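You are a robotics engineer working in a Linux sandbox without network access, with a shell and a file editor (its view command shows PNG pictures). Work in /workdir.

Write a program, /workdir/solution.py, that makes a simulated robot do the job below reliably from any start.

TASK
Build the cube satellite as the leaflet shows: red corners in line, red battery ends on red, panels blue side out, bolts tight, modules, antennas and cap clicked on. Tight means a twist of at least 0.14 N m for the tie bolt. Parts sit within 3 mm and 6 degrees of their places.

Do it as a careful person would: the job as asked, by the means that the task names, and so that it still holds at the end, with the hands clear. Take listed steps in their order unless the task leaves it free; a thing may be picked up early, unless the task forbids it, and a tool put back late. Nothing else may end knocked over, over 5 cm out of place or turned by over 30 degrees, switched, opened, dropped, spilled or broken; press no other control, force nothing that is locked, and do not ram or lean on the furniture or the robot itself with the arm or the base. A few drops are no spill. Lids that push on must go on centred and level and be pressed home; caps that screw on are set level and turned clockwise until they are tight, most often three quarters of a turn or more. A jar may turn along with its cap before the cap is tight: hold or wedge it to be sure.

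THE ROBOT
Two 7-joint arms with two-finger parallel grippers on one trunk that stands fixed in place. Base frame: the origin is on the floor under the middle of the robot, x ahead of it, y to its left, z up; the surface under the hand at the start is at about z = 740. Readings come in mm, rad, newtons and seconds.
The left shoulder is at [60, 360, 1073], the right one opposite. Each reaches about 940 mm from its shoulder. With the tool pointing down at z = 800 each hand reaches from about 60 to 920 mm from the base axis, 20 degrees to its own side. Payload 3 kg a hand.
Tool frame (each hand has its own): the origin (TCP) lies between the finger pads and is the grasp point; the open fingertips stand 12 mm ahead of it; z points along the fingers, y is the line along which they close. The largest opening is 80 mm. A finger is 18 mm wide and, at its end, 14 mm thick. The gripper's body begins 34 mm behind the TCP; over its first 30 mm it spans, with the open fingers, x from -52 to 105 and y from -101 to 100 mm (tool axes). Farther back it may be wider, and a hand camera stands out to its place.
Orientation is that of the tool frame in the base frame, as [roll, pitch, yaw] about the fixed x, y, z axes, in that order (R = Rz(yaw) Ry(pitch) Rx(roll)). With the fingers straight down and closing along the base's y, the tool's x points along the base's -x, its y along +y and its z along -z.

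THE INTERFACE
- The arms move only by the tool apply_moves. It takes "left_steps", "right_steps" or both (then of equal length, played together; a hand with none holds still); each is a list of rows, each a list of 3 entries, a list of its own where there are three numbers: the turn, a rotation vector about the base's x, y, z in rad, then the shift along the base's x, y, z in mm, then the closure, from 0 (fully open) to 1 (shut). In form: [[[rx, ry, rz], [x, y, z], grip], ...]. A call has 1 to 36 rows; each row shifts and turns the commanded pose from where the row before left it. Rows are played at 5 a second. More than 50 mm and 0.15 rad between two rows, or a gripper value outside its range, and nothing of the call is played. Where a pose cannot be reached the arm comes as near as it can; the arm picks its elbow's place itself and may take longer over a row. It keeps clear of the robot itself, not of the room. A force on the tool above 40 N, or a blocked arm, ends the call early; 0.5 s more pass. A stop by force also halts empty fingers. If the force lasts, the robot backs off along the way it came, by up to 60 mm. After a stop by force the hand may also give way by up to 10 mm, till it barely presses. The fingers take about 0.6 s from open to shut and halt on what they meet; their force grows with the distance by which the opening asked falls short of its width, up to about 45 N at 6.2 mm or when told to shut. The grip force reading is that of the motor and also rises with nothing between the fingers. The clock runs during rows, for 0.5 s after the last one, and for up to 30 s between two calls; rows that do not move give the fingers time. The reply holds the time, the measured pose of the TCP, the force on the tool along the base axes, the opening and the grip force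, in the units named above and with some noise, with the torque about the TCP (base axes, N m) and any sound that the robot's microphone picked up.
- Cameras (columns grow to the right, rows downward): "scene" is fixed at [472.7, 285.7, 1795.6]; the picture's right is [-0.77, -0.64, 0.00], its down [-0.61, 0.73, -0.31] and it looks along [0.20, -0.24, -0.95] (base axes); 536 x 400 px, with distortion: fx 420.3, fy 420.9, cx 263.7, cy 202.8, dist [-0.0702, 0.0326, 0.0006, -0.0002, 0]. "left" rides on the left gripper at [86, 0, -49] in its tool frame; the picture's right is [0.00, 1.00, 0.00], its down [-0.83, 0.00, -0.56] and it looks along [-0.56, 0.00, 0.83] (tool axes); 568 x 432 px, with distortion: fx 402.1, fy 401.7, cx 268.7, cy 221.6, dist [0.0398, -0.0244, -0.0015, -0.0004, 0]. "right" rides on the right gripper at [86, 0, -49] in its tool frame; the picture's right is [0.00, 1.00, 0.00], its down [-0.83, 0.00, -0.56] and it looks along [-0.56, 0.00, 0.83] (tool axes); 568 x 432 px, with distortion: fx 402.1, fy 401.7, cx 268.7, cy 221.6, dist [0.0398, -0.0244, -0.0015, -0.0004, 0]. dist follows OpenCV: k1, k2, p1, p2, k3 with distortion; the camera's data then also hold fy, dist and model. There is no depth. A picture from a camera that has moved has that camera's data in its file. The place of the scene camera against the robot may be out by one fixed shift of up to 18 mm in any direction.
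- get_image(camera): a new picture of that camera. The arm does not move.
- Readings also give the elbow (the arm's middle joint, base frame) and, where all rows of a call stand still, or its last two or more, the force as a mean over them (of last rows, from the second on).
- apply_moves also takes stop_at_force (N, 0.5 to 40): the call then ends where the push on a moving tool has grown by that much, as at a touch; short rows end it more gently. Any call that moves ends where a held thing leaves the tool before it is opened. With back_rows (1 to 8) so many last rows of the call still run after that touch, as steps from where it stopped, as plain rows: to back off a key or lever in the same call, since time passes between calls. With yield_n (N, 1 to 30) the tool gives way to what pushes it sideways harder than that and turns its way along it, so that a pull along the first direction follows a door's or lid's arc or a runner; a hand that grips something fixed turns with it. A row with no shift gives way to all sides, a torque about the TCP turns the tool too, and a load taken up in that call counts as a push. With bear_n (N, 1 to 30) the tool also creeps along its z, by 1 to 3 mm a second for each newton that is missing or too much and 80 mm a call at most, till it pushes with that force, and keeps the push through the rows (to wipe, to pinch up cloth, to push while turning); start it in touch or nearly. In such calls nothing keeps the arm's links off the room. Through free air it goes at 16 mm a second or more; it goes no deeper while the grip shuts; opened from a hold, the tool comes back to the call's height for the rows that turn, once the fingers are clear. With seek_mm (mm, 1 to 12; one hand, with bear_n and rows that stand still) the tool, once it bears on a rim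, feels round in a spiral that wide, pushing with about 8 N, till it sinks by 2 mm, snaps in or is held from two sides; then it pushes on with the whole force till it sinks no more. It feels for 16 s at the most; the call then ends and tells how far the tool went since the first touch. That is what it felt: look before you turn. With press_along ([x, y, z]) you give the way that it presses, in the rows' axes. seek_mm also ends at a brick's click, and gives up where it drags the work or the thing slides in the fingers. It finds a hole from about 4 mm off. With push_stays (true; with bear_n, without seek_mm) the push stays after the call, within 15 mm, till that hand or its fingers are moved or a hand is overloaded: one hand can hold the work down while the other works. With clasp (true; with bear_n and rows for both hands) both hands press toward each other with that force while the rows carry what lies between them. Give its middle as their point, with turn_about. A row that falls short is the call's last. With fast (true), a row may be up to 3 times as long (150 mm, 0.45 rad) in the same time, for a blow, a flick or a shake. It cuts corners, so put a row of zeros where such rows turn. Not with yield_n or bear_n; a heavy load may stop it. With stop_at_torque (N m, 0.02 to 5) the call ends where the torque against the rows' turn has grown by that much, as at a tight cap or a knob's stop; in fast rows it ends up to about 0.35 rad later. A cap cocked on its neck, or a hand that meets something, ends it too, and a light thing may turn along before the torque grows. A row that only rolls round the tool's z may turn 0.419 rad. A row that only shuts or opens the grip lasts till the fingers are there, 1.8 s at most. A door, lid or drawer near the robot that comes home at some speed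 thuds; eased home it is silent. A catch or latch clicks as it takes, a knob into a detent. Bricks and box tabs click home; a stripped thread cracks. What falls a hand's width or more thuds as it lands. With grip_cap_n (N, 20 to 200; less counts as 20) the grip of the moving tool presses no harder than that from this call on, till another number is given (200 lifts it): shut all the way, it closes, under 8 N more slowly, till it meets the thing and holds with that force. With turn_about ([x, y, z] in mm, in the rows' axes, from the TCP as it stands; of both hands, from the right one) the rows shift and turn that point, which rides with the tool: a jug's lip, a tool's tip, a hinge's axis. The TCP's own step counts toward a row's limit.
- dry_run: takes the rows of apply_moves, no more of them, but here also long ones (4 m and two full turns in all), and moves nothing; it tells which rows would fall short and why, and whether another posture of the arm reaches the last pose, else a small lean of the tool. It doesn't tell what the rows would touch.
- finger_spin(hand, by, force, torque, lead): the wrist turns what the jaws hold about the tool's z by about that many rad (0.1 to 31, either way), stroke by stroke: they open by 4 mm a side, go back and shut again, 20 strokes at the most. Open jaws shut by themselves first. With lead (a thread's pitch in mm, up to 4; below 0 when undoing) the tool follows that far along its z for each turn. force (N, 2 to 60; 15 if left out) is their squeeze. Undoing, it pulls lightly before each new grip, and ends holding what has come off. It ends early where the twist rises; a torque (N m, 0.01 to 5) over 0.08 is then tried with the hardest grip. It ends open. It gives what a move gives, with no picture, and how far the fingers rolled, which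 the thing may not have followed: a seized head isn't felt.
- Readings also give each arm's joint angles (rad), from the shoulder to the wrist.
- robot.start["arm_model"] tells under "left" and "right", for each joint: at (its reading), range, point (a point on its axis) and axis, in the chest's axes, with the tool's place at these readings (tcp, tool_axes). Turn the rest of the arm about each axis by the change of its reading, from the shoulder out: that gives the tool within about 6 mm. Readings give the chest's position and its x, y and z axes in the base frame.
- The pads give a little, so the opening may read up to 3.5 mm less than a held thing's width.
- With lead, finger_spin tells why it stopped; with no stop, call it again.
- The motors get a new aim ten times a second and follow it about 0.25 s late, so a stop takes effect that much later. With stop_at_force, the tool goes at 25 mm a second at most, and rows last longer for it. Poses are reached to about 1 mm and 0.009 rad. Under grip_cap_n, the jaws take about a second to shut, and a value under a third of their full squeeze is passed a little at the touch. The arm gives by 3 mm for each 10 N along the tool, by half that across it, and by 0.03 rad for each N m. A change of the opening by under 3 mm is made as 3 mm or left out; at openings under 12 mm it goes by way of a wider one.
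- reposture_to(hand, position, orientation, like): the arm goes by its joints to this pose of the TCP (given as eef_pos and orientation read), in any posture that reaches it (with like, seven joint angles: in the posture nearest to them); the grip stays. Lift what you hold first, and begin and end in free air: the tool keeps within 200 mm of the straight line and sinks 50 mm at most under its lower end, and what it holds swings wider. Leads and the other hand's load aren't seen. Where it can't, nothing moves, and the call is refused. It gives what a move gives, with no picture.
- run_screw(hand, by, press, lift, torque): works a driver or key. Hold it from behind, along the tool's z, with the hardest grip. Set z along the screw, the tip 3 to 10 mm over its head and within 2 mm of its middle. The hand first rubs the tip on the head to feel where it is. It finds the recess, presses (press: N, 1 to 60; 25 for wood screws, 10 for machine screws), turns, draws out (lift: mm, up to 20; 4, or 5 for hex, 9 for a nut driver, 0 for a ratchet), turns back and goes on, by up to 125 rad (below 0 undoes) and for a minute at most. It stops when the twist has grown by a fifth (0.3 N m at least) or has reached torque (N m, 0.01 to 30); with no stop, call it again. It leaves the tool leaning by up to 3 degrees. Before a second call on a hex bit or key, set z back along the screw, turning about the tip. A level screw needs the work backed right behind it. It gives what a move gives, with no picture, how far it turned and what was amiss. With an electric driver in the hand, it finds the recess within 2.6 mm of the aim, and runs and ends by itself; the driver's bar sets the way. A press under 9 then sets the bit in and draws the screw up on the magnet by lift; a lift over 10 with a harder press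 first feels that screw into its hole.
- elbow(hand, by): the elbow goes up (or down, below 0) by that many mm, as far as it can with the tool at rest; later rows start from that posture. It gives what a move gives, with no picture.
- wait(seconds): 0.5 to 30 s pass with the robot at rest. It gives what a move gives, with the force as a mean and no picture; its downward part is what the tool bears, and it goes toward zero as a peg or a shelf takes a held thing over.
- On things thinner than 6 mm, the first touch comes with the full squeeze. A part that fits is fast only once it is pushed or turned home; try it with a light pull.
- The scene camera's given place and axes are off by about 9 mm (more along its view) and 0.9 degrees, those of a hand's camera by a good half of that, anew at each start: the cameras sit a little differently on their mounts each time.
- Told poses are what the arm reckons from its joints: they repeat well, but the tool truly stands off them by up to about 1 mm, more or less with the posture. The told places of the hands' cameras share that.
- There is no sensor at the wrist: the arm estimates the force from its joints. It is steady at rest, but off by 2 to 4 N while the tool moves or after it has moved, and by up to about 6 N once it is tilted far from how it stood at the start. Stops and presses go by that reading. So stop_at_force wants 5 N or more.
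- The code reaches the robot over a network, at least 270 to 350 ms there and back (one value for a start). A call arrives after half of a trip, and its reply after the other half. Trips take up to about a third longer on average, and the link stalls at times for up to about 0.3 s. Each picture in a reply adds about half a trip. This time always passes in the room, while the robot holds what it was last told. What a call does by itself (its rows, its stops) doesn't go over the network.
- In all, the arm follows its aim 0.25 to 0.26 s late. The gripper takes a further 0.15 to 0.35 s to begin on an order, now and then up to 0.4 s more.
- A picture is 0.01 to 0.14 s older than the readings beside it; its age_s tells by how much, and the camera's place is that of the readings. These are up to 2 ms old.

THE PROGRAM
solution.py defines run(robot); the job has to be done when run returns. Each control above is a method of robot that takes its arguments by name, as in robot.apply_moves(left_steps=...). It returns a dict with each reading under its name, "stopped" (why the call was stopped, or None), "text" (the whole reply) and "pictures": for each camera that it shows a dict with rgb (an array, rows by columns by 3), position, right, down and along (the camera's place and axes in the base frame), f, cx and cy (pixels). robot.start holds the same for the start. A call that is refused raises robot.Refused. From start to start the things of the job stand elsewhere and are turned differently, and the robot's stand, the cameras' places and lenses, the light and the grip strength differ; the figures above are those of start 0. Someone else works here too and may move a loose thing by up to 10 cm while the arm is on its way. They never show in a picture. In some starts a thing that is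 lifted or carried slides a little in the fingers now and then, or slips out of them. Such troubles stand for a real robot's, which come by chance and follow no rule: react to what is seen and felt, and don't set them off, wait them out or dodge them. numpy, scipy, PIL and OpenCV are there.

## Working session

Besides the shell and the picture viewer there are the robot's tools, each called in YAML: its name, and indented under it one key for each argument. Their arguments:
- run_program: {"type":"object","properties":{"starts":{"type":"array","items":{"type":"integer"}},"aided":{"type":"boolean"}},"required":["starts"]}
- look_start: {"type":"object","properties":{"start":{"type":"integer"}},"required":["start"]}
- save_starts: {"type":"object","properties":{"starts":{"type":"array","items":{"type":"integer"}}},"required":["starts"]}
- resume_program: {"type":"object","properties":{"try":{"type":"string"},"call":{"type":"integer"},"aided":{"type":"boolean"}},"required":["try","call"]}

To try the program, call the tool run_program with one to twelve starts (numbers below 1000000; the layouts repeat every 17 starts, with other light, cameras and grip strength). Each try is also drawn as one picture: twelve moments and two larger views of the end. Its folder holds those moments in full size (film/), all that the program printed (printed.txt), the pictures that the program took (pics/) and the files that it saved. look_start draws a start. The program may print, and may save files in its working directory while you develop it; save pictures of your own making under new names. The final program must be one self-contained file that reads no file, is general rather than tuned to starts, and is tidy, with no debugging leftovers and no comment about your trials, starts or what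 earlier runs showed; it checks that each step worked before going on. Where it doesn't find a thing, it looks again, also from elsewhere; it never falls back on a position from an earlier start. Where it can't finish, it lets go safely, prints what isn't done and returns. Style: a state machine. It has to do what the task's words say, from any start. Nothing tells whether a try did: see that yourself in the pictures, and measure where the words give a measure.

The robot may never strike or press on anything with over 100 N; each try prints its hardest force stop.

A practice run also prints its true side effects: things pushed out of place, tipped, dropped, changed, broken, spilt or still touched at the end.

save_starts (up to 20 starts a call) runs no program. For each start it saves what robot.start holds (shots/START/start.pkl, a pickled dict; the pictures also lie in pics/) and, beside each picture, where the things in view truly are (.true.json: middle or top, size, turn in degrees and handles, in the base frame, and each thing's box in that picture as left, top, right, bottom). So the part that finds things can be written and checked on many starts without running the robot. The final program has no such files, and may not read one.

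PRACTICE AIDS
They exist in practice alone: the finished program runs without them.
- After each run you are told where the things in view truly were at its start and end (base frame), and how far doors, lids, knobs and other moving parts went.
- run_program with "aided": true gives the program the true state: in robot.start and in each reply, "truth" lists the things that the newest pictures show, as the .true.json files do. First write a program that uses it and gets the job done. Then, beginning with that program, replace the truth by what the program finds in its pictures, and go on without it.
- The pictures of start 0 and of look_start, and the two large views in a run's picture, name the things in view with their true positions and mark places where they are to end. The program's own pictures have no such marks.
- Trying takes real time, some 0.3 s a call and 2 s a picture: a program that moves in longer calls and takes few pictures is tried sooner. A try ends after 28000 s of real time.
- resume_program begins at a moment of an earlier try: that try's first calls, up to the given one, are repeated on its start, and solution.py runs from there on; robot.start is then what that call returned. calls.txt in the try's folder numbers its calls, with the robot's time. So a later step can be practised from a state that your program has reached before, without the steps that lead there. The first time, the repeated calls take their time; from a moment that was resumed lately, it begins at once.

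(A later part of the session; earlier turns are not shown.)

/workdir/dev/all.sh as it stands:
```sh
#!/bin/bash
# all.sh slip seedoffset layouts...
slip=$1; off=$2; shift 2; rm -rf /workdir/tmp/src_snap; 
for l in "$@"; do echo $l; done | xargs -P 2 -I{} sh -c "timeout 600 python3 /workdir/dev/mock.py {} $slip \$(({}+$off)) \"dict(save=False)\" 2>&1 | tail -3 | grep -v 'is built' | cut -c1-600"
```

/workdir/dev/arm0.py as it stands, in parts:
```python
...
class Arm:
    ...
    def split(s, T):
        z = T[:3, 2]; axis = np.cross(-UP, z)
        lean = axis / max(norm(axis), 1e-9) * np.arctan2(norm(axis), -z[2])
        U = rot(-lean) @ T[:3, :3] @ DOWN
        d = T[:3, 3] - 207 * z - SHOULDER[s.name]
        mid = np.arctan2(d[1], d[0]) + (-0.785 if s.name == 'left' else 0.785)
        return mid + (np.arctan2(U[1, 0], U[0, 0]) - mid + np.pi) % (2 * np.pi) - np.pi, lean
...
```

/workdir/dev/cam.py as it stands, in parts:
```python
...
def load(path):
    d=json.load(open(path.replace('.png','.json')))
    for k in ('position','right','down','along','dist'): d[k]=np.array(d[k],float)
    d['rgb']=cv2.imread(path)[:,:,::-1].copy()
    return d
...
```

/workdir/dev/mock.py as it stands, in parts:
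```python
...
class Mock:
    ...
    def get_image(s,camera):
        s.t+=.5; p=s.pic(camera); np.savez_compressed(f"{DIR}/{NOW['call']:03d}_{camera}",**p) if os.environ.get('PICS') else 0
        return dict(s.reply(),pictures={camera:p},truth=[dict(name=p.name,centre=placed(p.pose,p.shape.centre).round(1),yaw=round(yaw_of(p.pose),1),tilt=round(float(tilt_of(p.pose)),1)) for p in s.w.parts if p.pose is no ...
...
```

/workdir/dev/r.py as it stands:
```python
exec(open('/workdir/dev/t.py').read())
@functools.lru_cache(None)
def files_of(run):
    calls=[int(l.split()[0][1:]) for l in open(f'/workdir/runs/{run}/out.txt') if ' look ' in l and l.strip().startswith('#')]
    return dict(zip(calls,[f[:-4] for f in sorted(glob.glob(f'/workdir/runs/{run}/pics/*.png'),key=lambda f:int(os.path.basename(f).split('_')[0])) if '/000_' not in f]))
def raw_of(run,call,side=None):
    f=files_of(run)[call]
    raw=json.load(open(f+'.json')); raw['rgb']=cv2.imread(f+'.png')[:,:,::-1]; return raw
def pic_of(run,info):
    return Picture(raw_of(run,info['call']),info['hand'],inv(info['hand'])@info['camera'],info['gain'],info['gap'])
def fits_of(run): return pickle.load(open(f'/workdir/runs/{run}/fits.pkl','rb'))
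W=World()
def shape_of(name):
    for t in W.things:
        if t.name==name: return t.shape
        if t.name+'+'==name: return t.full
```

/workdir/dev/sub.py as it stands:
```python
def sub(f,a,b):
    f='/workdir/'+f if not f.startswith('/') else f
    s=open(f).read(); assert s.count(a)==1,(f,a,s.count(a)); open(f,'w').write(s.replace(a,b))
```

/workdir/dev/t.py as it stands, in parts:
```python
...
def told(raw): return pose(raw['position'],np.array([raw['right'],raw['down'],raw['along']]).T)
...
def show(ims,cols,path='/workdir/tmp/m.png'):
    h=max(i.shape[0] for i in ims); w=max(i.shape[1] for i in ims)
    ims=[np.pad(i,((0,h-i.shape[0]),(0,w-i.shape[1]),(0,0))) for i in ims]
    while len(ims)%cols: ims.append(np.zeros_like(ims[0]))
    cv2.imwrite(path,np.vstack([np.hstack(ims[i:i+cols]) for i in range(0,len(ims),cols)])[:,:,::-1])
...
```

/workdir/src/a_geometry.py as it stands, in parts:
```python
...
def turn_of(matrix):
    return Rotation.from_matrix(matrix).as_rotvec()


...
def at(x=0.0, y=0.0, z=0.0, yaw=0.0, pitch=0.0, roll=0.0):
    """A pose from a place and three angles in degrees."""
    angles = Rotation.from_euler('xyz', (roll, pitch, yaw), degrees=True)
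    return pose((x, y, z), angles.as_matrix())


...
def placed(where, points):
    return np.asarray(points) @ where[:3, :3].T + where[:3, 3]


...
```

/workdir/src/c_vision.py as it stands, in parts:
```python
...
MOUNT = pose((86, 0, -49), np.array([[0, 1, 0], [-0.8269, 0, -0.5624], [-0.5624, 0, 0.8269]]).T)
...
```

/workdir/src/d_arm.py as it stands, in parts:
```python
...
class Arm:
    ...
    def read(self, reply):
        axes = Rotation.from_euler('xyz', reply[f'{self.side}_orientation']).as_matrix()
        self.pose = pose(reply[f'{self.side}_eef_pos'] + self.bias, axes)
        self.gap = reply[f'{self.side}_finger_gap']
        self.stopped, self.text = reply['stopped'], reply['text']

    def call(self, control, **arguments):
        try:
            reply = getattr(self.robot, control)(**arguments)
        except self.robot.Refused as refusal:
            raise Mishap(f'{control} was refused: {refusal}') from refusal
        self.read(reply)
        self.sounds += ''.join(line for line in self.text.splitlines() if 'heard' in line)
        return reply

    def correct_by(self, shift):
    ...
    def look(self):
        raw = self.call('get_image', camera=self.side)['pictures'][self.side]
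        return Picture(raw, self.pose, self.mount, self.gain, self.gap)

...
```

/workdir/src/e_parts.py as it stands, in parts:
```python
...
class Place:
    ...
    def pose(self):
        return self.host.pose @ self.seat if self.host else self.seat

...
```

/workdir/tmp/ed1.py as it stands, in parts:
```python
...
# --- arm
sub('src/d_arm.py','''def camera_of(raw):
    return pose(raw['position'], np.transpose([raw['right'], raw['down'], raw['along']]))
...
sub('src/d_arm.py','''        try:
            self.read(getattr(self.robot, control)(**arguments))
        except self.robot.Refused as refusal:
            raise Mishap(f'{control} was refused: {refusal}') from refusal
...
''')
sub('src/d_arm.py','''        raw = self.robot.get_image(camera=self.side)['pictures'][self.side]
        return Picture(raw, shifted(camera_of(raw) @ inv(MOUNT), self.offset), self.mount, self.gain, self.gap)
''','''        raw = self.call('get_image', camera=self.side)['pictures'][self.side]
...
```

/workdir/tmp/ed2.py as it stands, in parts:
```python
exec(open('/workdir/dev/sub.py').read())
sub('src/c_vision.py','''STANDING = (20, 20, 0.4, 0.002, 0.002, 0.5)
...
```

run_program:
  starts: [3,5,6,7]
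  aided: true

```text
start 3: the program ran to its end; ended at 1 s after 1 calls; force stops 0; side effects: none; picture: runs/025_start3/film.png
truly, at the start (base frame, mm): yellow battery deck middle [619.0, 250.0, 757.0], turned -80.0 degrees; green computer deck middle [643.0, 448.0, 757.0], turned -103.0 degrees; blue radio deck middle [807.0, 290.0, 757.0], turned -111.0 degrees; top plate middle [801.0, 467.0, 751.0], turned -106.0 degrees; battery cell middle [609.0, -70.0, 755.0], turned -90.0 degrees; battery cell middle [651.0, -69.0, 755.0], turned -92.0 degrees; solar panel middle [820.0, -124.0, 785.0], turned -90.0 degrees; solar panel middle [820.0, -216.0, 785.0], turned -90.0 degrees; solar panel middle [868.0, -124.0, 785.0], turned -90.0 degrees; solar panel middle [870.0, -216.0, 785.0], turned -90.0 degrees; orange plug in module middle [654.0, -171.0, 750.0], turned -62.0 degrees; purple plug in module middle [598.0, -179.0, 750.0], turned -87.0 degrees; tie bolt middle [730.0, -50.0, 800.0], turned -90.0 degrees; tie bolt middle [730.0, -94.0, 800.0], turned -90.0 degrees; tie bolt middle [730.0, -138.0, 800.0], turned -90.0 degrees; tie bolt middle [730.0, -182.0, 800.0], turned -90.0 degrees
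truly, at the end (base frame, mm): yellow battery deck middle [619.0, 250.0, 757.0], turned -80.0 degrees; green computer deck middle [643.0, 448.0, 757.0], turned -103.0 degrees; blue radio deck middle [807.0, 290.0, 757.0], turned -111.0 degrees; top plate middle [801.0, 467.0, 751.0], turned -106.0 degrees; battery cell middle [609.0, -70.0, 755.0], turned -90.0 degrees; battery cell middle [651.0, -69.0, 755.0], turned -92.0 degrees; solar panel middle [820.0, -124.0, 785.0], turned -90.0 degrees; solar panel middle [820.0, -216.0, 785.0], turned -90.0 degrees; solar panel middle [868.0, -124.0, 785.0], turned -90.0 degrees; solar panel middle [870.0, -216.0, 785.0], turned -90.0 degrees; orange plug in module middle [654.0, -171.0, 750.0], turned -62.0 degrees; purple plug in module middle [598.0, -179.0, 750.0], turned -87.0 degrees; tie bolt middle [730.0, -50.0, 800.0], turned -90.0 degrees; tie bolt middle [730.0, -94.0, 800.0], turned -90.0 degrees; tie bolt middle [730.0, -138.0, 800.0], turned -90.0 degrees; tie bolt middle [730.0, -182.0, 800.0], turned -90.0 degrees
CRASH solution.py", line 714, in call
    self.read(reply)
    ~~~~~~~~~^^^^^^^
  File "solution.py", line 704, in read
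    axes = Rotation.from_euler('xyz', reply[f'{self.side}_orientation']).as_matrix()
                                      ~~~~~^^^^^^^^^^^^^^^^^^^^^^^^^^^^
KeyError: 'left_orientation'

t0 rt4 blocked  | mishaps None

start 5: the program ran to its end; ended at 1 s after 1 calls; force stops 0; side effects: none; picture: runs/025_start5/film.png
truly, at the start (base frame, mm): yellow battery deck middle [623.0, 253.0, 757.0], turned -91.0 degrees; green computer deck middle [632.0, 434.0, 757.0], turned -118.0 degrees; blue radio deck middle [750.0, 274.0, 757.0], turned -92.0 degrees; top plate middle [792.0, 446.0, 751.0], turned -89.0 degrees; battery cell middle [609.0, -70.0, 755.0], turned -90.0 degrees; battery cell middle [651.0, -70.0, 755.0], turned -90.0 degrees; solar panel middle [820.0, -124.0, 785.0], turned -90.0 degrees; solar panel middle [820.0, -216.0, 785.0], turned -90.0 degrees; solar panel middle [868.0, -124.0, 785.0], turned -90.0 degrees; solar panel middle [870.0, -216.0, 785.0], turned -90.0 degrees; orange plug in module middle [685.0, -216.0, 750.0], turned -101.0 degrees; purple plug in module middle [656.0, -147.0, 750.0], turned -118.0 degrees; tie bolt middle [730.0, -50.0, 800.0], turned -90.0 degrees; tie bolt middle [730.0, -94.0, 800.0], turned -90.0 degrees; tie bolt middle [730.0, -138.0, 800.0], turned -90.0 degrees; tie bolt middle [730.0, -182.0, 800.0], turned -90.0 degrees
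truly, at the end (base frame, mm): yellow battery deck middle [623.0, 253.0, 757.0], turned -91.0 degrees; green computer deck middle [632.0, 434.0, 757.0], turned -118.0 degrees; blue radio deck middle [750.0, 274.0, 757.0], turned -92.0 degrees; top plate middle [792.0, 446.0, 751.0], turned -89.0 degrees; battery cell middle [609.0, -70.0, 755.0], turned -90.0 degrees; battery cell middle [651.0, -70.0, 755.0], turned -90.0 degrees; solar panel middle [820.0, -124.0, 785.0], turned -90.0 degrees; solar panel middle [820.0, -216.0, 785.0], turned -90.0 degrees; solar panel middle [868.0, -124.0, 785.0], turned -90.0 degrees; solar panel middle [870.0, -216.0, 785.0], turned -90.0 degrees; orange plug in module middle [685.0, -216.0, 750.0], turned -101.0 degrees; purple plug in module middle [656.0, -147.0, 750.0], turned -118.0 degrees; tie bolt middle [730.0, -50.0, 800.0], turned -90.0 degrees; tie bolt middle [730.0, -94.0, 800.0], turned -90.0 degrees; tie bolt middle [730.0, -138.0, 800.0], turned -90.0 degrees; tie bolt middle [730.0, -182.0, 800.0], turned -90.0 degrees
CRASH solution.py", line 714, in call
    self.read(reply)
    ~~~~~~~~~^^^^^^^
  File "solution.py", line 704, in read
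    axes = Rotation.from_euler('xyz', reply[f'{self.side}_orientation']).as_matrix()
                                      ~~~~~^^^^^^^^^^^^^^^^^^^^^^^^^^^^
KeyError: 'left_orientation'

t0 rt4 blocked  | mishaps None

start 6: the program ran to its end; ended at 1 s after 1 calls; force stops 0; side effects: none; picture: runs/025_start6/film.png
truly, at the start (base frame, mm): yellow battery deck middle [648.0, 261.0, 757.0], turned -115.0 degrees; green computer deck middle [645.0, 460.0, 757.0], turned -102.0 degrees; blue radio deck middle [804.0, 275.0, 757.0], turned -105.0 degrees; top plate middle [802.0, 457.0, 751.0], turned -112.0 degrees; battery cell middle [609.0, -70.0, 755.0], turned -90.0 degrees; battery cell middle [651.0, -70.0, 755.0], turned -90.0 degrees; solar panel middle [820.0, -124.0, 785.0], turned -90.0 degrees; solar panel middle [820.0, -216.0, 785.0], turned -90.0 degrees; solar panel middle [868.0, -124.0, 785.0], turned -90.0 degrees; solar panel middle [870.0, -216.0, 785.0], turned -90.0 degrees; orange plug in module middle [618.0, -161.0, 750.0], turned -110.0 degrees; purple plug in module middle [668.0, -262.0, 750.0], turned -78.0 degrees; tie bolt middle [730.0, -50.0, 800.0], turned -90.0 degrees; tie bolt middle [730.0, -94.0, 800.0], turned -90.0 degrees; tie bolt middle [730.0, -138.0, 800.0], turned -90.0 degrees; tie bolt middle [730.0, -182.0, 800.0], turned -90.0 degrees
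truly, at the end (base frame, mm): yellow battery deck middle [648.0, 261.0, 757.0], turned -115.0 degrees; green computer deck middle [645.0, 460.0, 757.0], turned -102.0 degrees; blue radio deck middle [804.0, 275.0, 757.0], turned -105.0 degrees; top plate middle [802.0, 457.0, 751.0], turned -112.0 degrees; battery cell middle [609.0, -70.0, 755.0], turned -90.0 degrees; battery cell middle [651.0, -70.0, 755.0], turned -90.0 degrees; solar panel middle [820.0, -124.0, 785.0], turned -90.0 degrees; solar panel middle [820.0, -216.0, 785.0], turned -90.0 degrees; solar panel middle [868.0, -124.0, 785.0], turned -90.0 degrees; solar panel middle [870.0, -216.0, 785.0], turned -90.0 degrees; orange plug in module middle [618.0, -161.0, 750.0], turned -110.0 degrees; purple plug in module middle [668.0, -262.0, 750.0], turned -78.0 degrees; tie bolt middle [730.0, -50.0, 800.0], turned -90.0 degrees; tie bolt middle [730.0, -94.0, 800.0], turned -90.0 degrees; tie bolt middle [730.0, -138.0, 800.0], turned -90.0 degrees; tie bolt middle [730.0, -182.0, 800.0], turned -90.0 degrees
CRASH solution.py", line 714, in call
    self.read(reply)
    ~~~~~~~~~^^^^^^^
  File "solution.py", line 704, in read
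    axes = Rotation.from_euler('xyz', reply[f'{self.side}_orientation']).as_matrix()
                                      ~~~~~^^^^^^^^^^^^^^^^^^^^^^^^^^^^
KeyError: 'left_orientation'

t0 rt4 blocked  | mishaps None

start 7: the program ran to its end; ended at 1 s after 1 calls; force stops 0; side effects: none; picture: runs/025_start7/film.png
truly, at the start (base frame, mm): yellow battery deck middle [660.0, 298.0, 757.0], turned -66.0 degrees; green computer deck middle [673.0, 433.0, 757.0], turned -91.0 degrees; blue radio deck middle [871.0, 262.0, 757.0], turned -83.0 degrees; top plate middle [852.0, 421.0, 751.0], turned -113.0 degrees; battery cell middle [609.0, -70.0, 755.0], turned -90.0 degrees; battery cell middle [652.0, -66.0, 755.0], turned -90.0 degrees; solar panel middle [820.0, -124.0, 785.0], turned -90.0 degrees; solar panel middle [820.0, -216.0, 785.0], turned -90.0 degrees; solar panel middle [868.0, -124.0, 785.0], turned -90.0 degrees; solar panel middle [870.0, -216.0, 785.0], turned -90.0 degrees; orange plug in module middle [644.0, -183.0, 750.0], turned -90.0 degrees; purple plug in module middle [600.0, -231.0, 750.0], turned -111.0 degrees; tie bolt middle [730.0, -50.0, 800.0], turned -90.0 degrees; tie bolt middle [730.0, -94.0, 800.0], turned -90.0 degrees; tie bolt middle [730.0, -138.0, 800.0], turned -90.0 degrees; tie bolt middle [730.0, -182.0, 800.0], turned -90.0 degrees
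truly, at the end (base frame, mm): yellow battery deck middle [660.0, 298.0, 757.0], turned -66.0 degrees; green computer deck middle [673.0, 433.0, 757.0], turned -91.0 degrees; blue radio deck middle [871.0, 262.0, 757.0], turned -83.0 degrees; top plate middle [852.0, 421.0, 751.0], turned -113.0 degrees; battery cell middle [609.0, -70.0, 755.0], turned -90.0 degrees; battery cell middle [652.0, -66.0, 755.0], turned -90.0 degrees; solar panel middle [820.0, -124.0, 785.0], turned -90.0 degrees; solar panel middle [820.0, -216.0, 785.0], turned -90.0 degrees; solar panel middle [868.0, -124.0, 785.0], turned -90.0 degrees; solar panel middle [870.0, -216.0, 785.0], turned -90.0 degrees; orange plug in module middle [644.0, -183.0, 750.0], turned -90.0 degrees; purple plug in module middle [600.0, -231.0, 750.0], turned -111.0 degrees; tie bolt middle [730.0, -50.0, 800.0], turned -90.0 degrees; tie bolt middle [730.0, -94.0, 800.0], turned -90.0 degrees; tie bolt middle [730.0, -138.0, 800.0], turned -90.0 degrees; tie bolt middle [730.0, -182.0, 800.0], turned -90.0 degrees
CRASH solution.py", line 714, in call
    self.read(reply)
    ~~~~~~~~~^^^^^^^
  File "solution.py", line 704, in read
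    axes = Rotation.from_euler('xyz', reply[f'{self.side}_orientation']).as_matrix()
                                      ~~~~~^^^^^^^^^^^^^^^^^^^^^^^^^^^^
KeyError: 'left_orientation'

t0 rt3 blocked  | mishaps None
```

```bash
cd /workdir; cat > dev/c2.py <<'EOF'
exec(open('/workdir/dev/r.py').read())
for run in ['024_start3','024_start5','023_start6']:
    d=pickle.load(open(f'runs/{run}/looks.pkl','rb')) if os.path.exists(f'runs/{run}/looks.pkl') else None
    if d is None: continue
    offs={int(l.split()[0][1:]):np.array(l.split('[')[1].split(']')[0].split(),float) for l in open(f'runs/{run}/out.txt') if ' look ' in l}
    for side in ('left','right'):
        L=[l for l in d['looks'] if l['side']==side]
        A=np.vstack([np.hstack([l['hand'][:3,:3],np.eye(3)]) for l in L]); b=np.concatenate([offs[l['call']] for l in L])
        x=np.linalg.lstsq(A,b,rcond=None)[0]; print(run,side,len(L),x,'rms before %.2f after %.2f'%(b.std(),(A@x-b).std()))
        print(np.array([offs[l['call']] for l in L]).T)
EOF
python3 dev/c2.py; cat runs/024_start3/pics/005_left.json; head -12 runs/024_start3/calls.txt
```

```text
024_start3 left 25 [-0.02 -0.02  0.16  0.16  0.09  0.01] rms before 0.24 after 0.20
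[[ 0.   0.2  0.2  0.4 -0.2  0.5  0.2 -0.   0.2  0.2  0.1 -0.1  0.3 -0.1  0.3  0.2 -0.  -0.1  0.1  0.4  0.4  0.2  0.3  0.2  0.2]
 [-0.1 -0.1  0.2 -0.3  0.1  0.4 -0.2 -0.6  0.1  0.3  0.   0.2  0.3 -0.1  0.4  0.  -0.1 -0.2  0.2  0.2  0.2  0.2  0.3  0.2  0.2]
 [ 0.  -0.2  0.   0.1 -0.6  0.1 -0.1 -0.1 -0.3 -0.1 -0.3  0.1 -0.3 -0.1  0.2 -0.  -0.2 -0.2 -0.1 -0.2 -0.3 -0.3 -0.3 -0.3 -0.3]]
024_start3 right 24 [-0.04 -0.05  0.21 -0.16  0.15  0.21] rms before 0.22 after 0.19
[[-0.1 -0.2  0.  -0.3 -0.1  0.   0.   0.  -0.  -0.  -0.1  0.  -0.1  0.2 -0.   0.  -0.2 -0.7 -0.4 -0.  -0.2 -0.2 -0.2 -0.2]
 [-0.1  0.1 -0.1  0.3  0.4  0.3 -0.   0.3  0.   0.3  0.1  0.   0.3  0.   0.7  0.2  0.2 -0.4  0.4 -0.2  0.1  0.1  0.1  0.1]
 [ 0.  -0.4 -0.2 -0.  -0.2  0.4 -0.   0.1  0.1  0.2 -0.2 -0.3  0.1  0.4 -0.  -0.3  0.   0.2  0.   0.   0.   0.   0.   0. ]]
024_start5 left 25 [-0.03 -0.02  0.16  0.08  0.32  0.07] rms before 0.26 after 0.20
[[-0.   0.5  0.1  0.2  0.3 -0.3  0.   0.1  0.   0.2  0.1 -0.2 -0.1  0.   0.1  0.3  0.1 -0.   0.3  0.2  0.2  0.   0.1  0.1  0.1]
 [-0.   0.3  0.3  0.2  0.1  0.3  0.6 -0.2  0.6  0.3  0.   0.2  0.8  0.5  0.5 -0.1  0.5  0.2  0.1  0.3  0.5  0.4  0.4  0.4  0.4]
 [-0.   0.  -0.2  0.1 -0.4 -0.3 -0.   0.3 -0.1 -0.3  0.2 -0.1  0.1 -0.4 -0.1  0.2 -0.2 -0.4 -0.5  0.  -0.  -0.  -0.  -0.  -0. ]]
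024_start5 right 24 [0.1  0.09 0.   0.24 0.27 0.12] rms before 0.27 after 0.25
[[ 0.5  0.2  0.4  0.1  0.1  0.2 -0.   0.1  0.2 -0.2  0.   0.2  0.5 -0.2 -0.1  0.3  0.6 -0.3  0.3  0.3  0.1  0.1  0.1  0.1]
 [-0.2  0.   0.3  1.1  0.6  0.5 -0.1 -0.1  0.1  0.5 -0.   0.3  0.2  0.3  0.   0.3  0.5  0.3  0.3  0.   0.6  0.6  0.6  0.6]
 [ 0.3 -0.2 -0.3  0.3 -0.1  0.5 -0.   0.3  0.3  0.2 -0.1 -0.4 -0.1  0.5 -0.  -0.   0.2  0.4  0.1  0.1  0.2  0.2  0.2  0.2]]
{"position": [726.6, 18.8, 980.2], "right": [-0.8699, 0.4932, 0.0018], "down": [0.4498, 0.7919, 0.413], "along": [0.2022, 0.36, -0.9107], "f": 402.1, "cx": 268.7, "cy": 221.6, "fy": 401.7, "dist": [0.0398, -0.0244, -0.0015, -0.0004, 0], "model": "radial", "age_s": 0.045}1 1.0 s get_image
2 6.4 s apply_moves
3 9.9 s apply_moves
4 10.2 s get_image
5 13.5 s apply_moves
6 13.8 s get_image
7 18.1 s apply_moves
8 18.4 s get_image
9 21.6 s apply_moves
10 21.9 s get_image
11 25.8 s apply_moves
12 26.1 s get_image
```

```bash
cd /workdir; cat > dev/c3.py <<'EOF'
exec(open('/workdir/dev/r.py').read())
for k in range(12):
    st=pickle.load(open(f'shots/{k}/start.pkl','rb'))
    o=[]
    for h in ('left','right'):
        T=pose(st[h+'_eef_pos'],Rotation.from_euler('xyz',st[h+'_orientation']).as_matrix()); M=inv(T)@told(st['pictures'][h])
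        o+=[M[:3,3]-MOUNT[:3,3],(1000*turn_of(MOUNT[:3,:3].T@M[:3,:3])).round(1)]
    print(k,*o)
EOF
python3 dev/c3.py; cat tmp/all1.txt
```

```text
0 [-0.7   0.44  0.2 ] [-0.1  0.6 -0.8] [ 0.8  -1.09  0.5 ] [0.  0.  0.4]
1 [-0.   -0.66  0.1 ] [-0.6  0.5  0.6] [-0.2   1.09  0.5 ] [-1.  -0.6 -0.1]
2 [ 0.4   0.16 -0.3 ] [-0.5 -1.1  0.1] [-1.2   0.18  0.4 ] [-0.5 -0.3 -0.6]
3 [-0.3   0.51 -0.1 ] [-1.4 -0.1  1.1] [ 0.7  -1.38  0.5 ] [-1.1 -0.5  1.9]
4 [ 0.2  -0.57  0.17] [-0.2  0.8  1.8] [-0.19  1.07  0.43] [ 1.3 -0.3 -0.3]
5 [-0.2   0.06 -0.07] [ 0.4  0.8 -0.7] [ 0.6  -1.14  0.5 ] [ 0.2  0.6 -0.7]
6 [ 0.5  -0.48  0.  ] [-0.9  0.8 -0.1] [-0.8   0.47  0.3 ] [-0.9  0.3 -0.7]
7 [-0.3  -0.1   0.07] [-1.3  0.3  0.6] [1.1  0.08 0.2 ] [-1.  -0.6  1.1]
8 [-0.5   0.29 -0.1 ] [-0.3 -1.3  0.2] [ 1.5  -0.11  0.6 ] [-0.9 -0.5 -0.6]
9 [0.5  0.06 0.2 ] [ 0.4 -1.3  0.3] [-1.1  -0.01  0.4 ] [ 0.4 -0.6 -1.3]
10 [0.6  0.03 0.5 ] [ 0.2  0.4 -0.7] [-0.8  -0.29  0.4 ] [ 1.9 -0.1  0.2]
11 [-0.3  -0.55  0.  ] [ 0.1 -0.3 -0.7] [0.7  1.07 0.47] [-0.5 -1.7 -1.1]
Not done: orange module, blue deck, purple module, panel, panel, panel, panel, top plate, bolt, bolt, bolt, bolt, cap, antenna, antenna
t223 rt32 blocked  | mishaps None
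0 0 undone ['blue deck', 'top plate', 'orange module', 'purple module', 'panel', 'panel', 'panel', 'panel', 'bolt', 'bolt', 'bolt', 'bolt', 'cap', 'antenna', 'antenna'] ['orange module lies at (796.4 -26.1 739.6 y-0.0 t0.0)']
Not done: cell, green deck, orange module, blue deck, purple module, panel, panel, panel, panel, top plate, bolt, bolt, bolt, bolt, cap, antenna, antenna
t235 rt39 blocked  | mishaps ['cell:no grip takes the cell to its place', 'cell:no grip takes the cell to its place', 'cell:no grip takes the cell to its place', 'cell:no grip takes the cell to its place', 'cell:no grip takes the cell to its place', 'cell:no grip takes the cell to its place', 'cell:no grip takes the cell to its place', 'cell:no grip takes the cell to its place']
1 1 undone ['green deck', 'blue deck', 'top plate', 'orange module', 'purple module', 'cell', 'panel', 'panel', 'panel', 'panel', 'bolt', 'bolt', 'bolt', 'bolt', 'cap', 'antenna', 'antenna'] []
```

```bash
cd /workdir; pkill -f all.sh; pkill -f mock.py; cat > tmp/ed3.py <<'EOF'
exec(open('/workdir/dev/sub.py').read())
sub('src/d_arm.py','''        raw = self.call('get_image', camera=self.side)['pictures'][self.side]
''','''        raw = self.robot.get_image(camera=self.side)['pictures'][self.side]
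''')
sub('src/d_arm.py','''            reply = getattr(self.robot, control)(**arguments)
''','''            self.read(getattr(self.robot, control)(**arguments))
''')
sub('src/d_arm.py','''        self.read(reply)
        self.sounds +=''','''        self.sounds +=''')
sub('src/d_arm.py',''' if 'heard' in line)
        return reply
''',''' if 'heard' in line)
''')
EOF
python3 tmp/ed3.py; n=$(grep -n "@@" tmp/mock/0_0/out.txt | head -1 | cut -d: -f1); grep -n "^[A-Z]\|plan\|!!\|@@\|rests" tmp/mock/0_0/out.txt | tail -42 | cut -c1-200; tail -22 tmp/mock/0_0/out.txt | cut -c1-200
```

```text
191:APPROACH t122 cpu27 rt27 tries 0 cell
196:PICK t127 cpu27 rt27 tries 0 cell
202:CARRY t133 cpu27 rt27 tries 0 cell
204:ALIGN t136 cpu27 rt27 tries 0 cell
212:LOWER t136 cpu28 rt27 tries 0 cell
216:RELEASE t140 cpu28 rt27 tries 0 cell
220:CHECK t144 cpu28 rt27 tries 0 cell
223:  rests (608.8 -69.8 755.0 y0.0 t90.0) vs seat [-0.2  0.2 -0. ] 0.0 fast False
225:CHOOSE t144 cpu28 rt28 tries 0.5 cell
226:  plan cell (608.8 -69.8 755.0 y0.0 t90.0) left cost 1.0 w 18 pick (607.1 -69.8 761.3 y-90 l-15) put (739.0 100.0 790.0 y-90 l-0) to (740.5 100.0 774.0 y-0.0 t90.0) FINAL
227:APPROACH t144 cpu28 rt28 tries 0.5 cell
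232:PICK t149 cpu28 rt28 tries 0.5 cell
238:CARRY t156 cpu28 rt28 tries 0.5 cell
240:ALIGN t159 cpu28 rt28 tries 0.5 cell
248:LOWER t160 cpu29 rt29 tries 0.5 cell
252:RELEASE t163 cpu29 rt29 tries 0.5 cell
256:CHECK t168 cpu29 rt29 tries 0.5 cell
259:  rests (740.6 100.1 774.1 y0.0 t90.0) vs seat [ 0.1 -0.1 -0. ] 0.0 fast False
261:CHOOSE t168 cpu29 rt29 tries 1 cell
262:ACCEPT t168 cpu29 rt29 tries 1 cell
263:CHOOSE t168 cpu29 rt29 tries 0 cell
264:  plan green deck (647.9 419.1 740.0 y13.0 t0.0) left cost 0.3 w 20 pick (659.6 421.8 761.5 y-77 l0) put (782.0 100.1 811.6 y-90 l0) to (770.0 100.1 790.1 y0.0 t0.0) FINAL
265:APPROACH t168 cpu29 rt29 tries 0 green deck
270:PICK t172 cpu30 rt29 tries 0 green deck
276:CARRY t179 cpu30 rt29 tries 0 green deck
278:ALIGN t183 cpu30 rt29 tries 0 green deck
286:LOWER t183 cpu31 rt30 tries 0 green deck
290:RELEASE t187 cpu31 rt30 tries 0 green deck
294:CHECK t192 cpu31 rt30 tries 0 green deck
297:  rests (770.2 100.4 790.0 y-0.0 t0.0) vs seat [ 0.2  0.3 -0. ] 0.0 fast False
299:CHOOSE t192 cpu31 rt31 tries 0.5 green deck
300:ACCEPT t192 cpu31 rt31 tries 0.5 green deck
301:CHOOSE t192 cpu31 rt31 tries 0 green deck
302:  plan orange module (688.1 -165.0 739.6 y-177.1 t0.1) left cost 2.8 w 30 pick (684.0 -165.2 758.2 y3 l-25) put (740.2 100.4 814.1 y-0 l-25) to (744.2 100.4 793.5 y-0.0 t0.0) FINAL
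303:APPROACH t192 cpu31 rt31 tries 0 orange module
308:PICK t197 cpu31 rt31 tries 0 orange module
314:CARRY t204 cpu31 rt31 tries 0 orange module
316:ALIGN t208 cpu31 rt31 tries 0 orange module
324:SET_ASIDE t209 cpu32 rt32 tries 0 orange module
325:GIVE_UP t209 cpu32 rt32 tries 1 orange module
328:   @@ orange module lies at (796.4 -26.1 739.6 y-0.0 t0.0)
331:FINISH t217 cpu32 rt32 tries 1 orange module
      #121 l n3 (684.3 -165.2 758.4 y3 l-25) gap 29.6 gf 0 F [0, 0, 0]
      #122 l n2 (684.3 -165.2 766.4 y3 l-25) gap 29.6 gf 0 F [0, 0, 0]
  held (688.3 -165.0 747.8 y-176.9 t0.1) in hand [-0.23 -0.    9.05] feeler 0
CARRY t204 cpu31 rt31 tries 0 orange module
      #123 l n18 (740.2 100.4 826.6 y0 l-25) gap 29.6 gf 0 F [0, 0, 0]
ALIGN t208 cpu31 rt31 tries 0 orange module
      #124 look l (740.2 100.4 826.6 y0 l-25)
    [140] track orange module (744.7 100.4 808.0 y-180.0 t0.1) e0.89 c1.00 n19 d[ 0.4 -0.   0. ] 0.1s
    [141] track orange module (744.0 100.4 808.2 y-180.0 t0.1) e0.95 c1.00 n21 d[-0.2 -0.   0.2] 0.1s
    [142] track orange module (742.8 100.4 806.4 y-180.0 t14.3) e1.00 c1.00 n34 d[-1.4 -0.   4.4] 0.1s
    [143] track green deck (770.3 100.4 790.0 y0.0 t0.0) e0.94 c1.00 n277 d[0. 0. 0.] 0.1s
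  held (742.8 100.4 806.4 y-180.0 t14.3) in hand [-0.52 -0.03 11.27] feeler 0
  truth [743.9 100.4 818.8] 0 0 mine [745.4 100.4 816.6]
SET_ASIDE t209 cpu32 rt32 tries 0 orange module
GIVE_UP t209 cpu32 rt32 tries 1 orange module
      #125 l n7 (792.7 -26.1 875.0 y0 l-25) gap 29.6 gf 0 F [0, 0, 0]
      #126 l n28 f6 (792.7 -26.1 841.7 y0 l-25) gap 29.6 gf 0 F [0, 0, 0] the force on the tool changed
   @@ orange module lies at (796.4 -26.1 739.6 y-0.0 t0.0)
      #127 l n3 (792.7 -26.1 841.7 y0 l-25) gap 50.0 gf 0 F [0, 0, 0]
      #128 l n6 (792.7 -26.1 886.7 y0 l-25) gap 50.0 gf 0 F [0, 0, 0]
FINISH t217 cpu32 rt32 tries 1 orange module
      #129 l n25 (399.9 520.1 1003.1 y-0 l0) gap 50.0 gf 0 F [0, 0, 0]
```

```bash
cd /workdir; cat dev/p1.py; grep -n "plan\|!!" tmp/mock/1_1/out.txt | head; grep -A26 "^SURVEY" tmp/mock/1_1/out.txt >/dev/null; grep "^   [a-z]" tmp/mock/1_1/out.txt | head -26
```

```text
__name__='x'; exec(open('/workdir/dev/mock.py').read()); DEV=dict(out='/dev/null'); exec(open('/workdir/dev/hooks.py').read())
m=Mock(0,0,0); w=m.w; arms=list(m.arms.values())
def put(i):
    pl=w.places[i]; p=[p for p in w.parts if p.kind is pl.kind and not p.place][0]; p.pose=pl.pose; p.place=pl
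for i in range(7): put(i)
pan=[p for p in w.parts if p.name=='panel']
for p in pan: p.pose=at(*p.pose[:3,3])
pl=Planner(w,arms,pan[1]); R=arms[1]
for name,T in [('B',pan[1].pose),('Bflip',pan[1].pose@at(yaw=180)),('far',w.places[7].above(36))]:
    print(name)
    for g in pl.kind.grips:
        h=T@g.hand; s=R.strain(h,45)
        if R.slack(h)>-10: print('  ',g.width,hs(h),'slack %.0f %.0f roll %.0f'%(R.slack(h),R.slack(shifted(h,UP*63)),R.roll(h)[1]),'%.1f'%s,'lift f %.1f p %.1f'%(pl.ground.lift(fingers(g.opening),h,.2),pl.ground.lift(PALM,h,3))) if (g.width>60 and 180-tilt_of(h)>23) else 0
116:  plan yellow deck (636.1 278.8 740.0 y16.9 t0.1) left cost 0.3 w 11.8 pick (636.0 278.8 758.5 y-73 l0) put (770.0 99.9 780.5 y-90 l-0) to (770.0 99.9 762.0 y-0.1 t0.0) FINAL
154:  plan cell (608.9 -70.1 755.1 y-0.0 t90.1) left cost 1.3 w 18 pick (607.2 -70.1 761.3 y-90 l15) put (801.3 100.0 789.9 y-90 l-0) to (799.8 100.0 773.9 y-0.1 t90.0) FINAL
192:  !! MISHAP Mishap no grip takes the cell to its place
208:  !! MISHAP Mishap no grip takes the cell to its place
224:  !! MISHAP Mishap no grip takes the cell to its place
240:  !! MISHAP Mishap no grip takes the cell to its place
256:  !! MISHAP Mishap no grip takes the cell to its place
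272:  !! MISHAP Mishap no grip takes the cell to its place
288:  !! MISHAP Mishap no grip takes the cell to its place
304:  !! MISHAP Mishap no grip takes the cell to its place
   jig (770.0 99.9 762.0 y-0.1 t0.0)
   cradle (629.9 -70.1 740.0 y-0.0 t0.1)
   bolt block (729.9 -115.2 739.9 y180.0 t0.1)
   antenna stand (729.8 -265.0 740.0 y179.9 t0.0)
   panel rack (843.6 -170.0 739.9 y0.1 t0.1)
   yellow deck (636.1 278.8 740.0 y16.9 t0.1)
   green deck (681.0 479.9 740.0 y-31.1 t0.1)
   blue deck (778.7 286.8 740.0 y-22.1 t0.1)
   top plate (837.2 447.1 740.0 y3.0 t0.1)
   orange module (663.0 -137.0 739.6 y27.9 t0.1)
   purple module (643.0 -191.1 739.6 y-165.1 t0.1)
   cell (608.9 -70.1 755.1 y-0.0 t90.1)
   cell (650.9 -70.1 755.0 y-0.0 t90.1)
   panel (819.6 -124.1 743.8 y0.1 t0.1)
   panel (819.7 -216.1 743.9 y0.1 t0.1)
   panel (867.6 -124.0 743.9 y0.1 t0.1)
   panel (867.7 -216.0 744.0 y0.1 t0.1)
   bolt (729.9 -181.2 743.9 y180.0 t0.1)
   bolt (729.9 -137.2 743.9 y180.0 t0.1)
   bolt (730.0 -93.2 744.0 y180.0 t0.1)
   bolt (730.0 -49.2 744.0 y180.0 t0.1)
   cap (655.8 -253.1 740.0 y169.1 t0.0)
   antenna (729.8 -285.0 744.0 y179.9 t0.0)
   antenna (729.8 -245.0 744.0 y179.9 t0.0)
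```

View /workdir/start0/pics/000_scene.png

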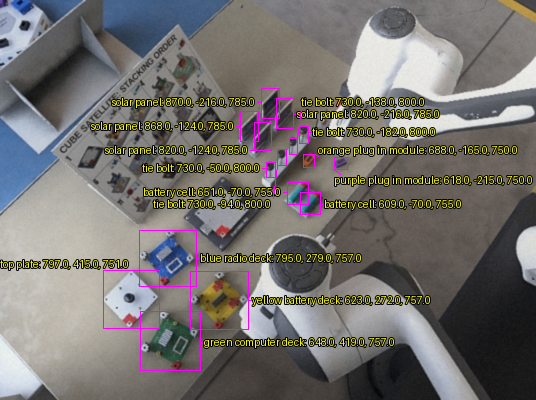

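View /workdir/runs/023_start3/film.png

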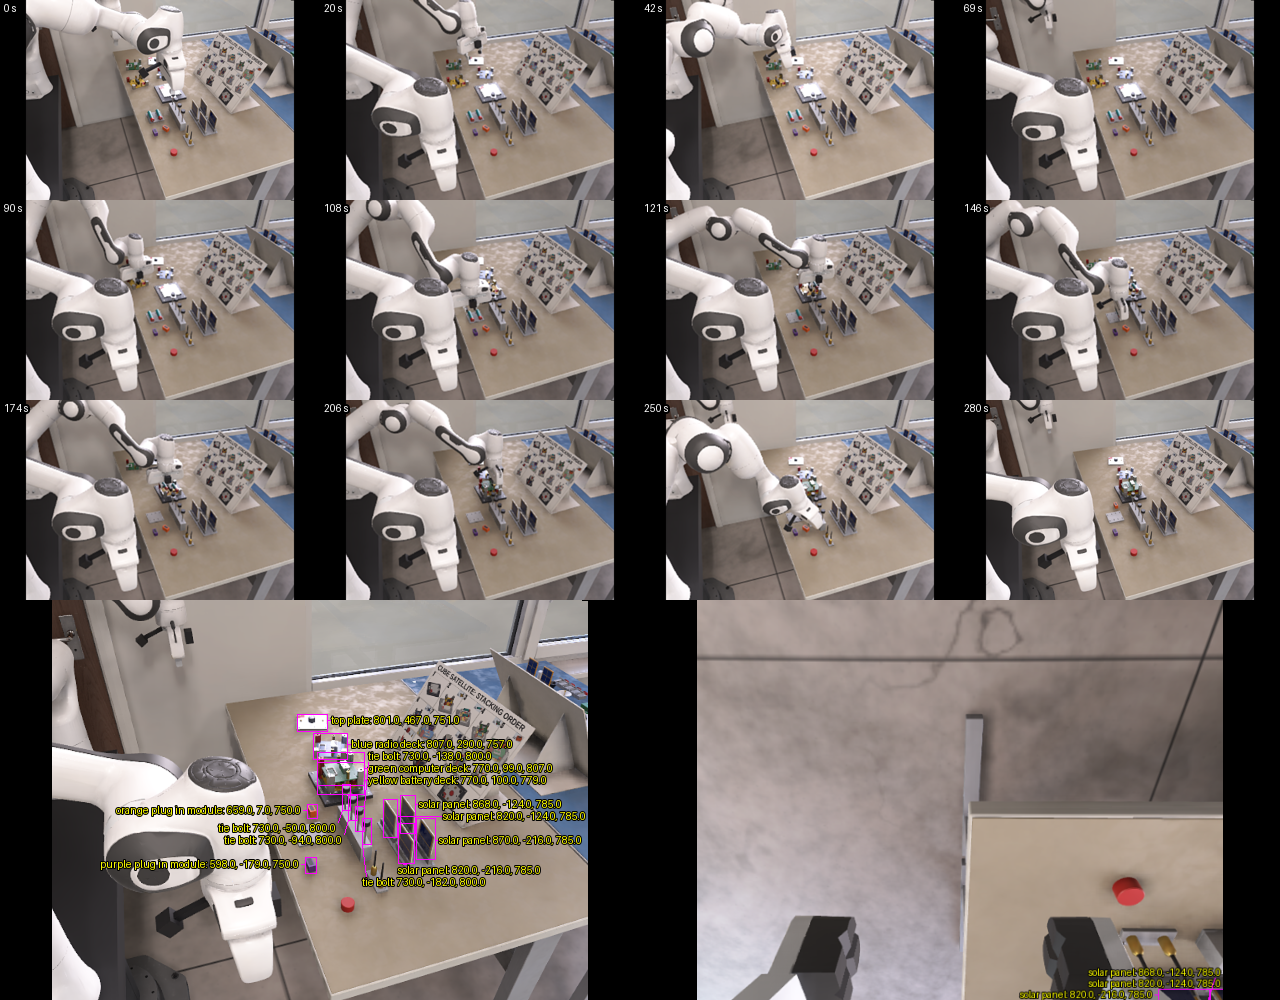

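```bash
cd /workdir; cat > dev/l1.py <<'EOF'
exec(open('/workdir/dev/r.py').read())
raw=json.load(open('start0/pics/000_scene.json')); C=told(raw)
def ray(px):
    K=np.array([[raw['f'],0,raw['cx']],[0,raw['fy'],raw['cy']],[0,0,1]]); n=cv2.undistortPoints(np.float32([[px]]),K,np.array(raw['dist']))[0,0]; return C[:3,:3]@np.r_[n,1]
def on(px,z): r=ray(px); return C[:3,3]+r*(z-C[2,3])/r[2]
print(on((145,225),745),on((250,100),745))
for z in (900,950,1000): print(z,on((57,160),z),on((178,25),z))
ims=[]
for k in (0,1,2,5,9,13):
    st=pickle.load(open(f'shots/{k}/start.pkl','rb')); r=st['pictures']['scene']; im=np.ascontiguousarray(r['rgb']); Ck=told(r)
    P3=np.array(eval(sys.argv[1]),float) if len(sys.argv)>1 else np.zeros((1,3))
    uv=cv2.projectPoints(placed(inv(Ck),P3),np.zeros(3),np.zeros(3),np.array([[r['f'],0,r['cx']],[0,r['fy'],r['cy']],[0,0,1]]),np.array(r['dist']))[0][:,0]
    cv2.polylines(im,[np.int32(uv)],True,(255,0,255),1); ims.append(im)
show(ims,3)
EOF
python3 dev/l1.py
```

```text
[890.41 268.22 745.  ] [ 922.88 -188.65  745.  ]
900 [1101.95  294.39  900.  ] [1152.12 -170.28  900.  ]
950 [1066.82  293.9   950.  ] [1114.19 -144.82  950.  ]
1000 [1031.69  293.42 1000.  ] [1076.26 -119.37 1000.  ]
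```

```bash
cd /workdir; python3 dev/l1.py "[(900,285,745),(900,-130,745),(1040,-130,1000),(1040,285,1000)]"
```

```text
[890.41 268.22 745.  ] [ 922.88 -188.65  745.  ]
900 [1101.95  294.39  900.  ] [1152.12 -170.28  900.  ]
950 [1066.82  293.9   950.  ] [1114.19 -144.82  950.  ]
1000 [1031.69  293.42 1000.  ] [1076.26 -119.37 1000.  ]
```

View /workdir/tmp/m.png

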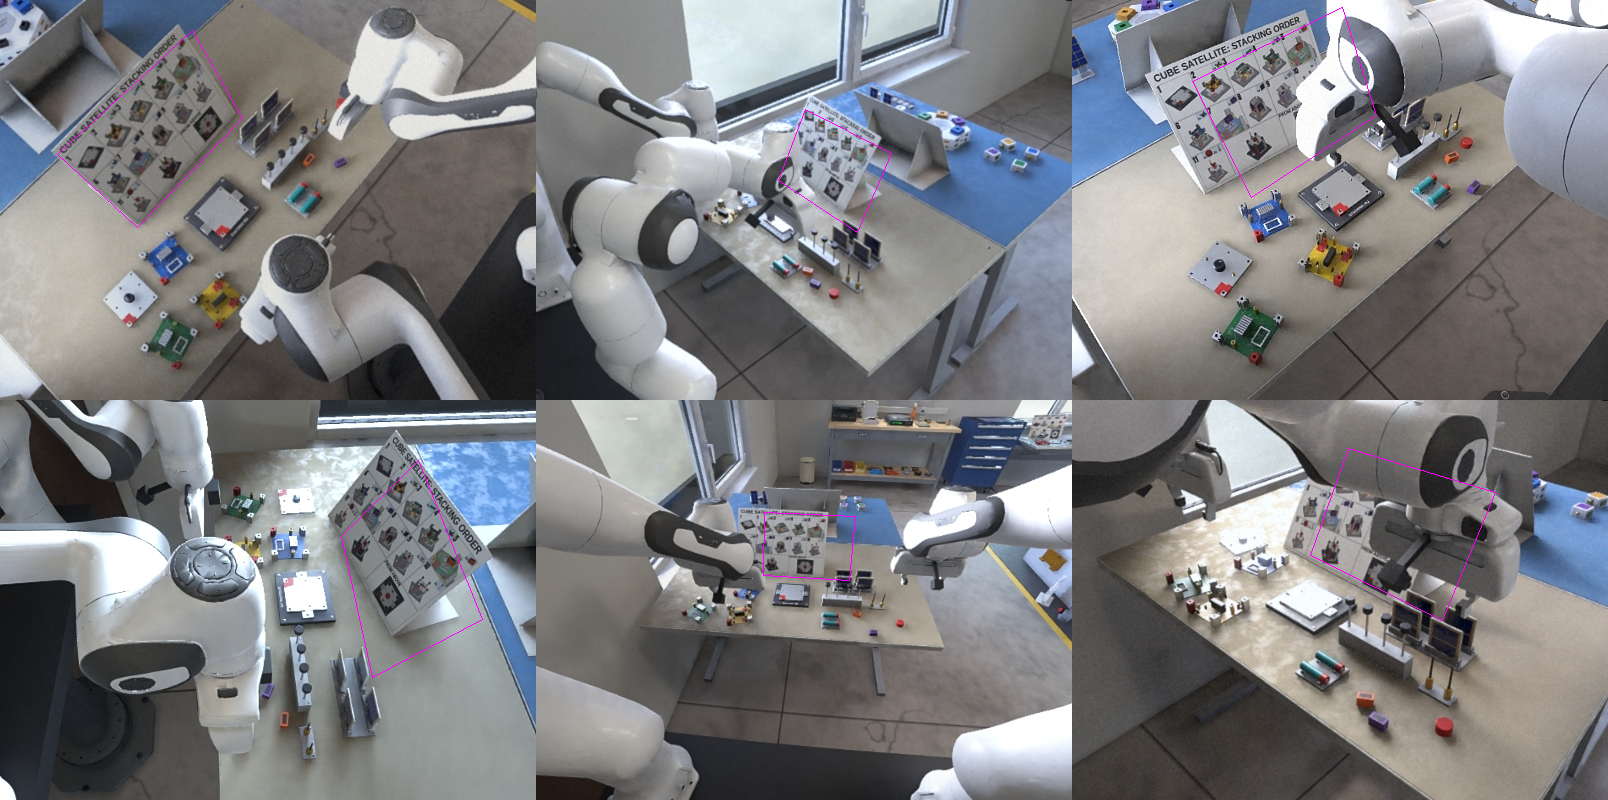

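```bash
cd /workdir; cat > dev/l2.py <<'EOF'
exec(open('/workdir/dev/r.py').read())
obs={5:{0:(396,30),1:(494,152),2:(395,237),3:(331,112)},2:{0:(73,77),1:(233,10),3:(133,191)},0:{0:(53,151),1:(178,25),2:(238,113),3:(136,222)},1:{0:(271,97),1:(348,135),2:(307,214)},9:{0:(204,107),1:(302,111),2:(290,176),3:(209,172)}}
R={k:pickle.load(open(f'shots/{k}/start.pkl','rb'))['pictures']['scene'] for k in range(17)}
def proj(r,P3): return cv2.projectPoints(placed(inv(told(r)),P3),np.zeros(3),np.zeros(3),np.array([[r['f'],0,r['cx']],[0,r['fy'],r['cy']],[0,0,1]]),np.array(r['dist']))[0][:,0]
def corners(g,p): w,h,a=g; return placed(at(p[0],p[1],745,p[2])@at(pitch=a),[(0,w/2,h),(0,-w/2,h),(0,-w/2,0),(0,w/2,0)])
def res(x): return np.concatenate([(proj(R[k],corners(x[:3],x[3+3*i:6+3*i]))[list(o)]-np.array(list(o.values()))).ravel() for i,(k,o) in enumerate(obs.items())])
s=least_squares(res,[400,290,29]+[900,80,0]*len(obs)); print(s.x[:3],s.x[3:].reshape(-1,3),np.abs(s.fun).max())
ims=[]
for k in (3,4,6,7,8,10,11,12,14,15,16,13):
    im=np.ascontiguousarray(R[k]['rgb'])
    for x in (900,950,1000): cv2.polylines(im,[np.int32(proj(R[k],np.array([(x,y,742.) for y in range(-200,501,100)])))],False,(255,0,255),1)
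    for y in (-100,100,300): cv2.polylines(im,[np.int32(proj(R[k],np.array([(x,y,742.) for x in (880,1020)])))],False,(0,255,0),1)
    c=np.int32(proj(R[k],np.array([[930,130,800.]]))[0]); im=np.pad(im,((200,200),(200,200),(0,0)))[c[1]+80:c[1]+320,c[0]+40:c[0]+360].copy(); cv2.putText(im,str(k),(3,14),0,.5,(255,255,0),1); ims.append(im)
show(ims,4)
EOF
python3 dev/l2.py
```

```text
[409.85 292.87  29.58] [[927.03 172.66  13.71]
 [967.58 155.41  -4.25]
 [919.86  74.39   2.5 ]
 [966.27 175.5   -4.76]
 [924.03 178.4    0.59]] 5.8987657909147515
```

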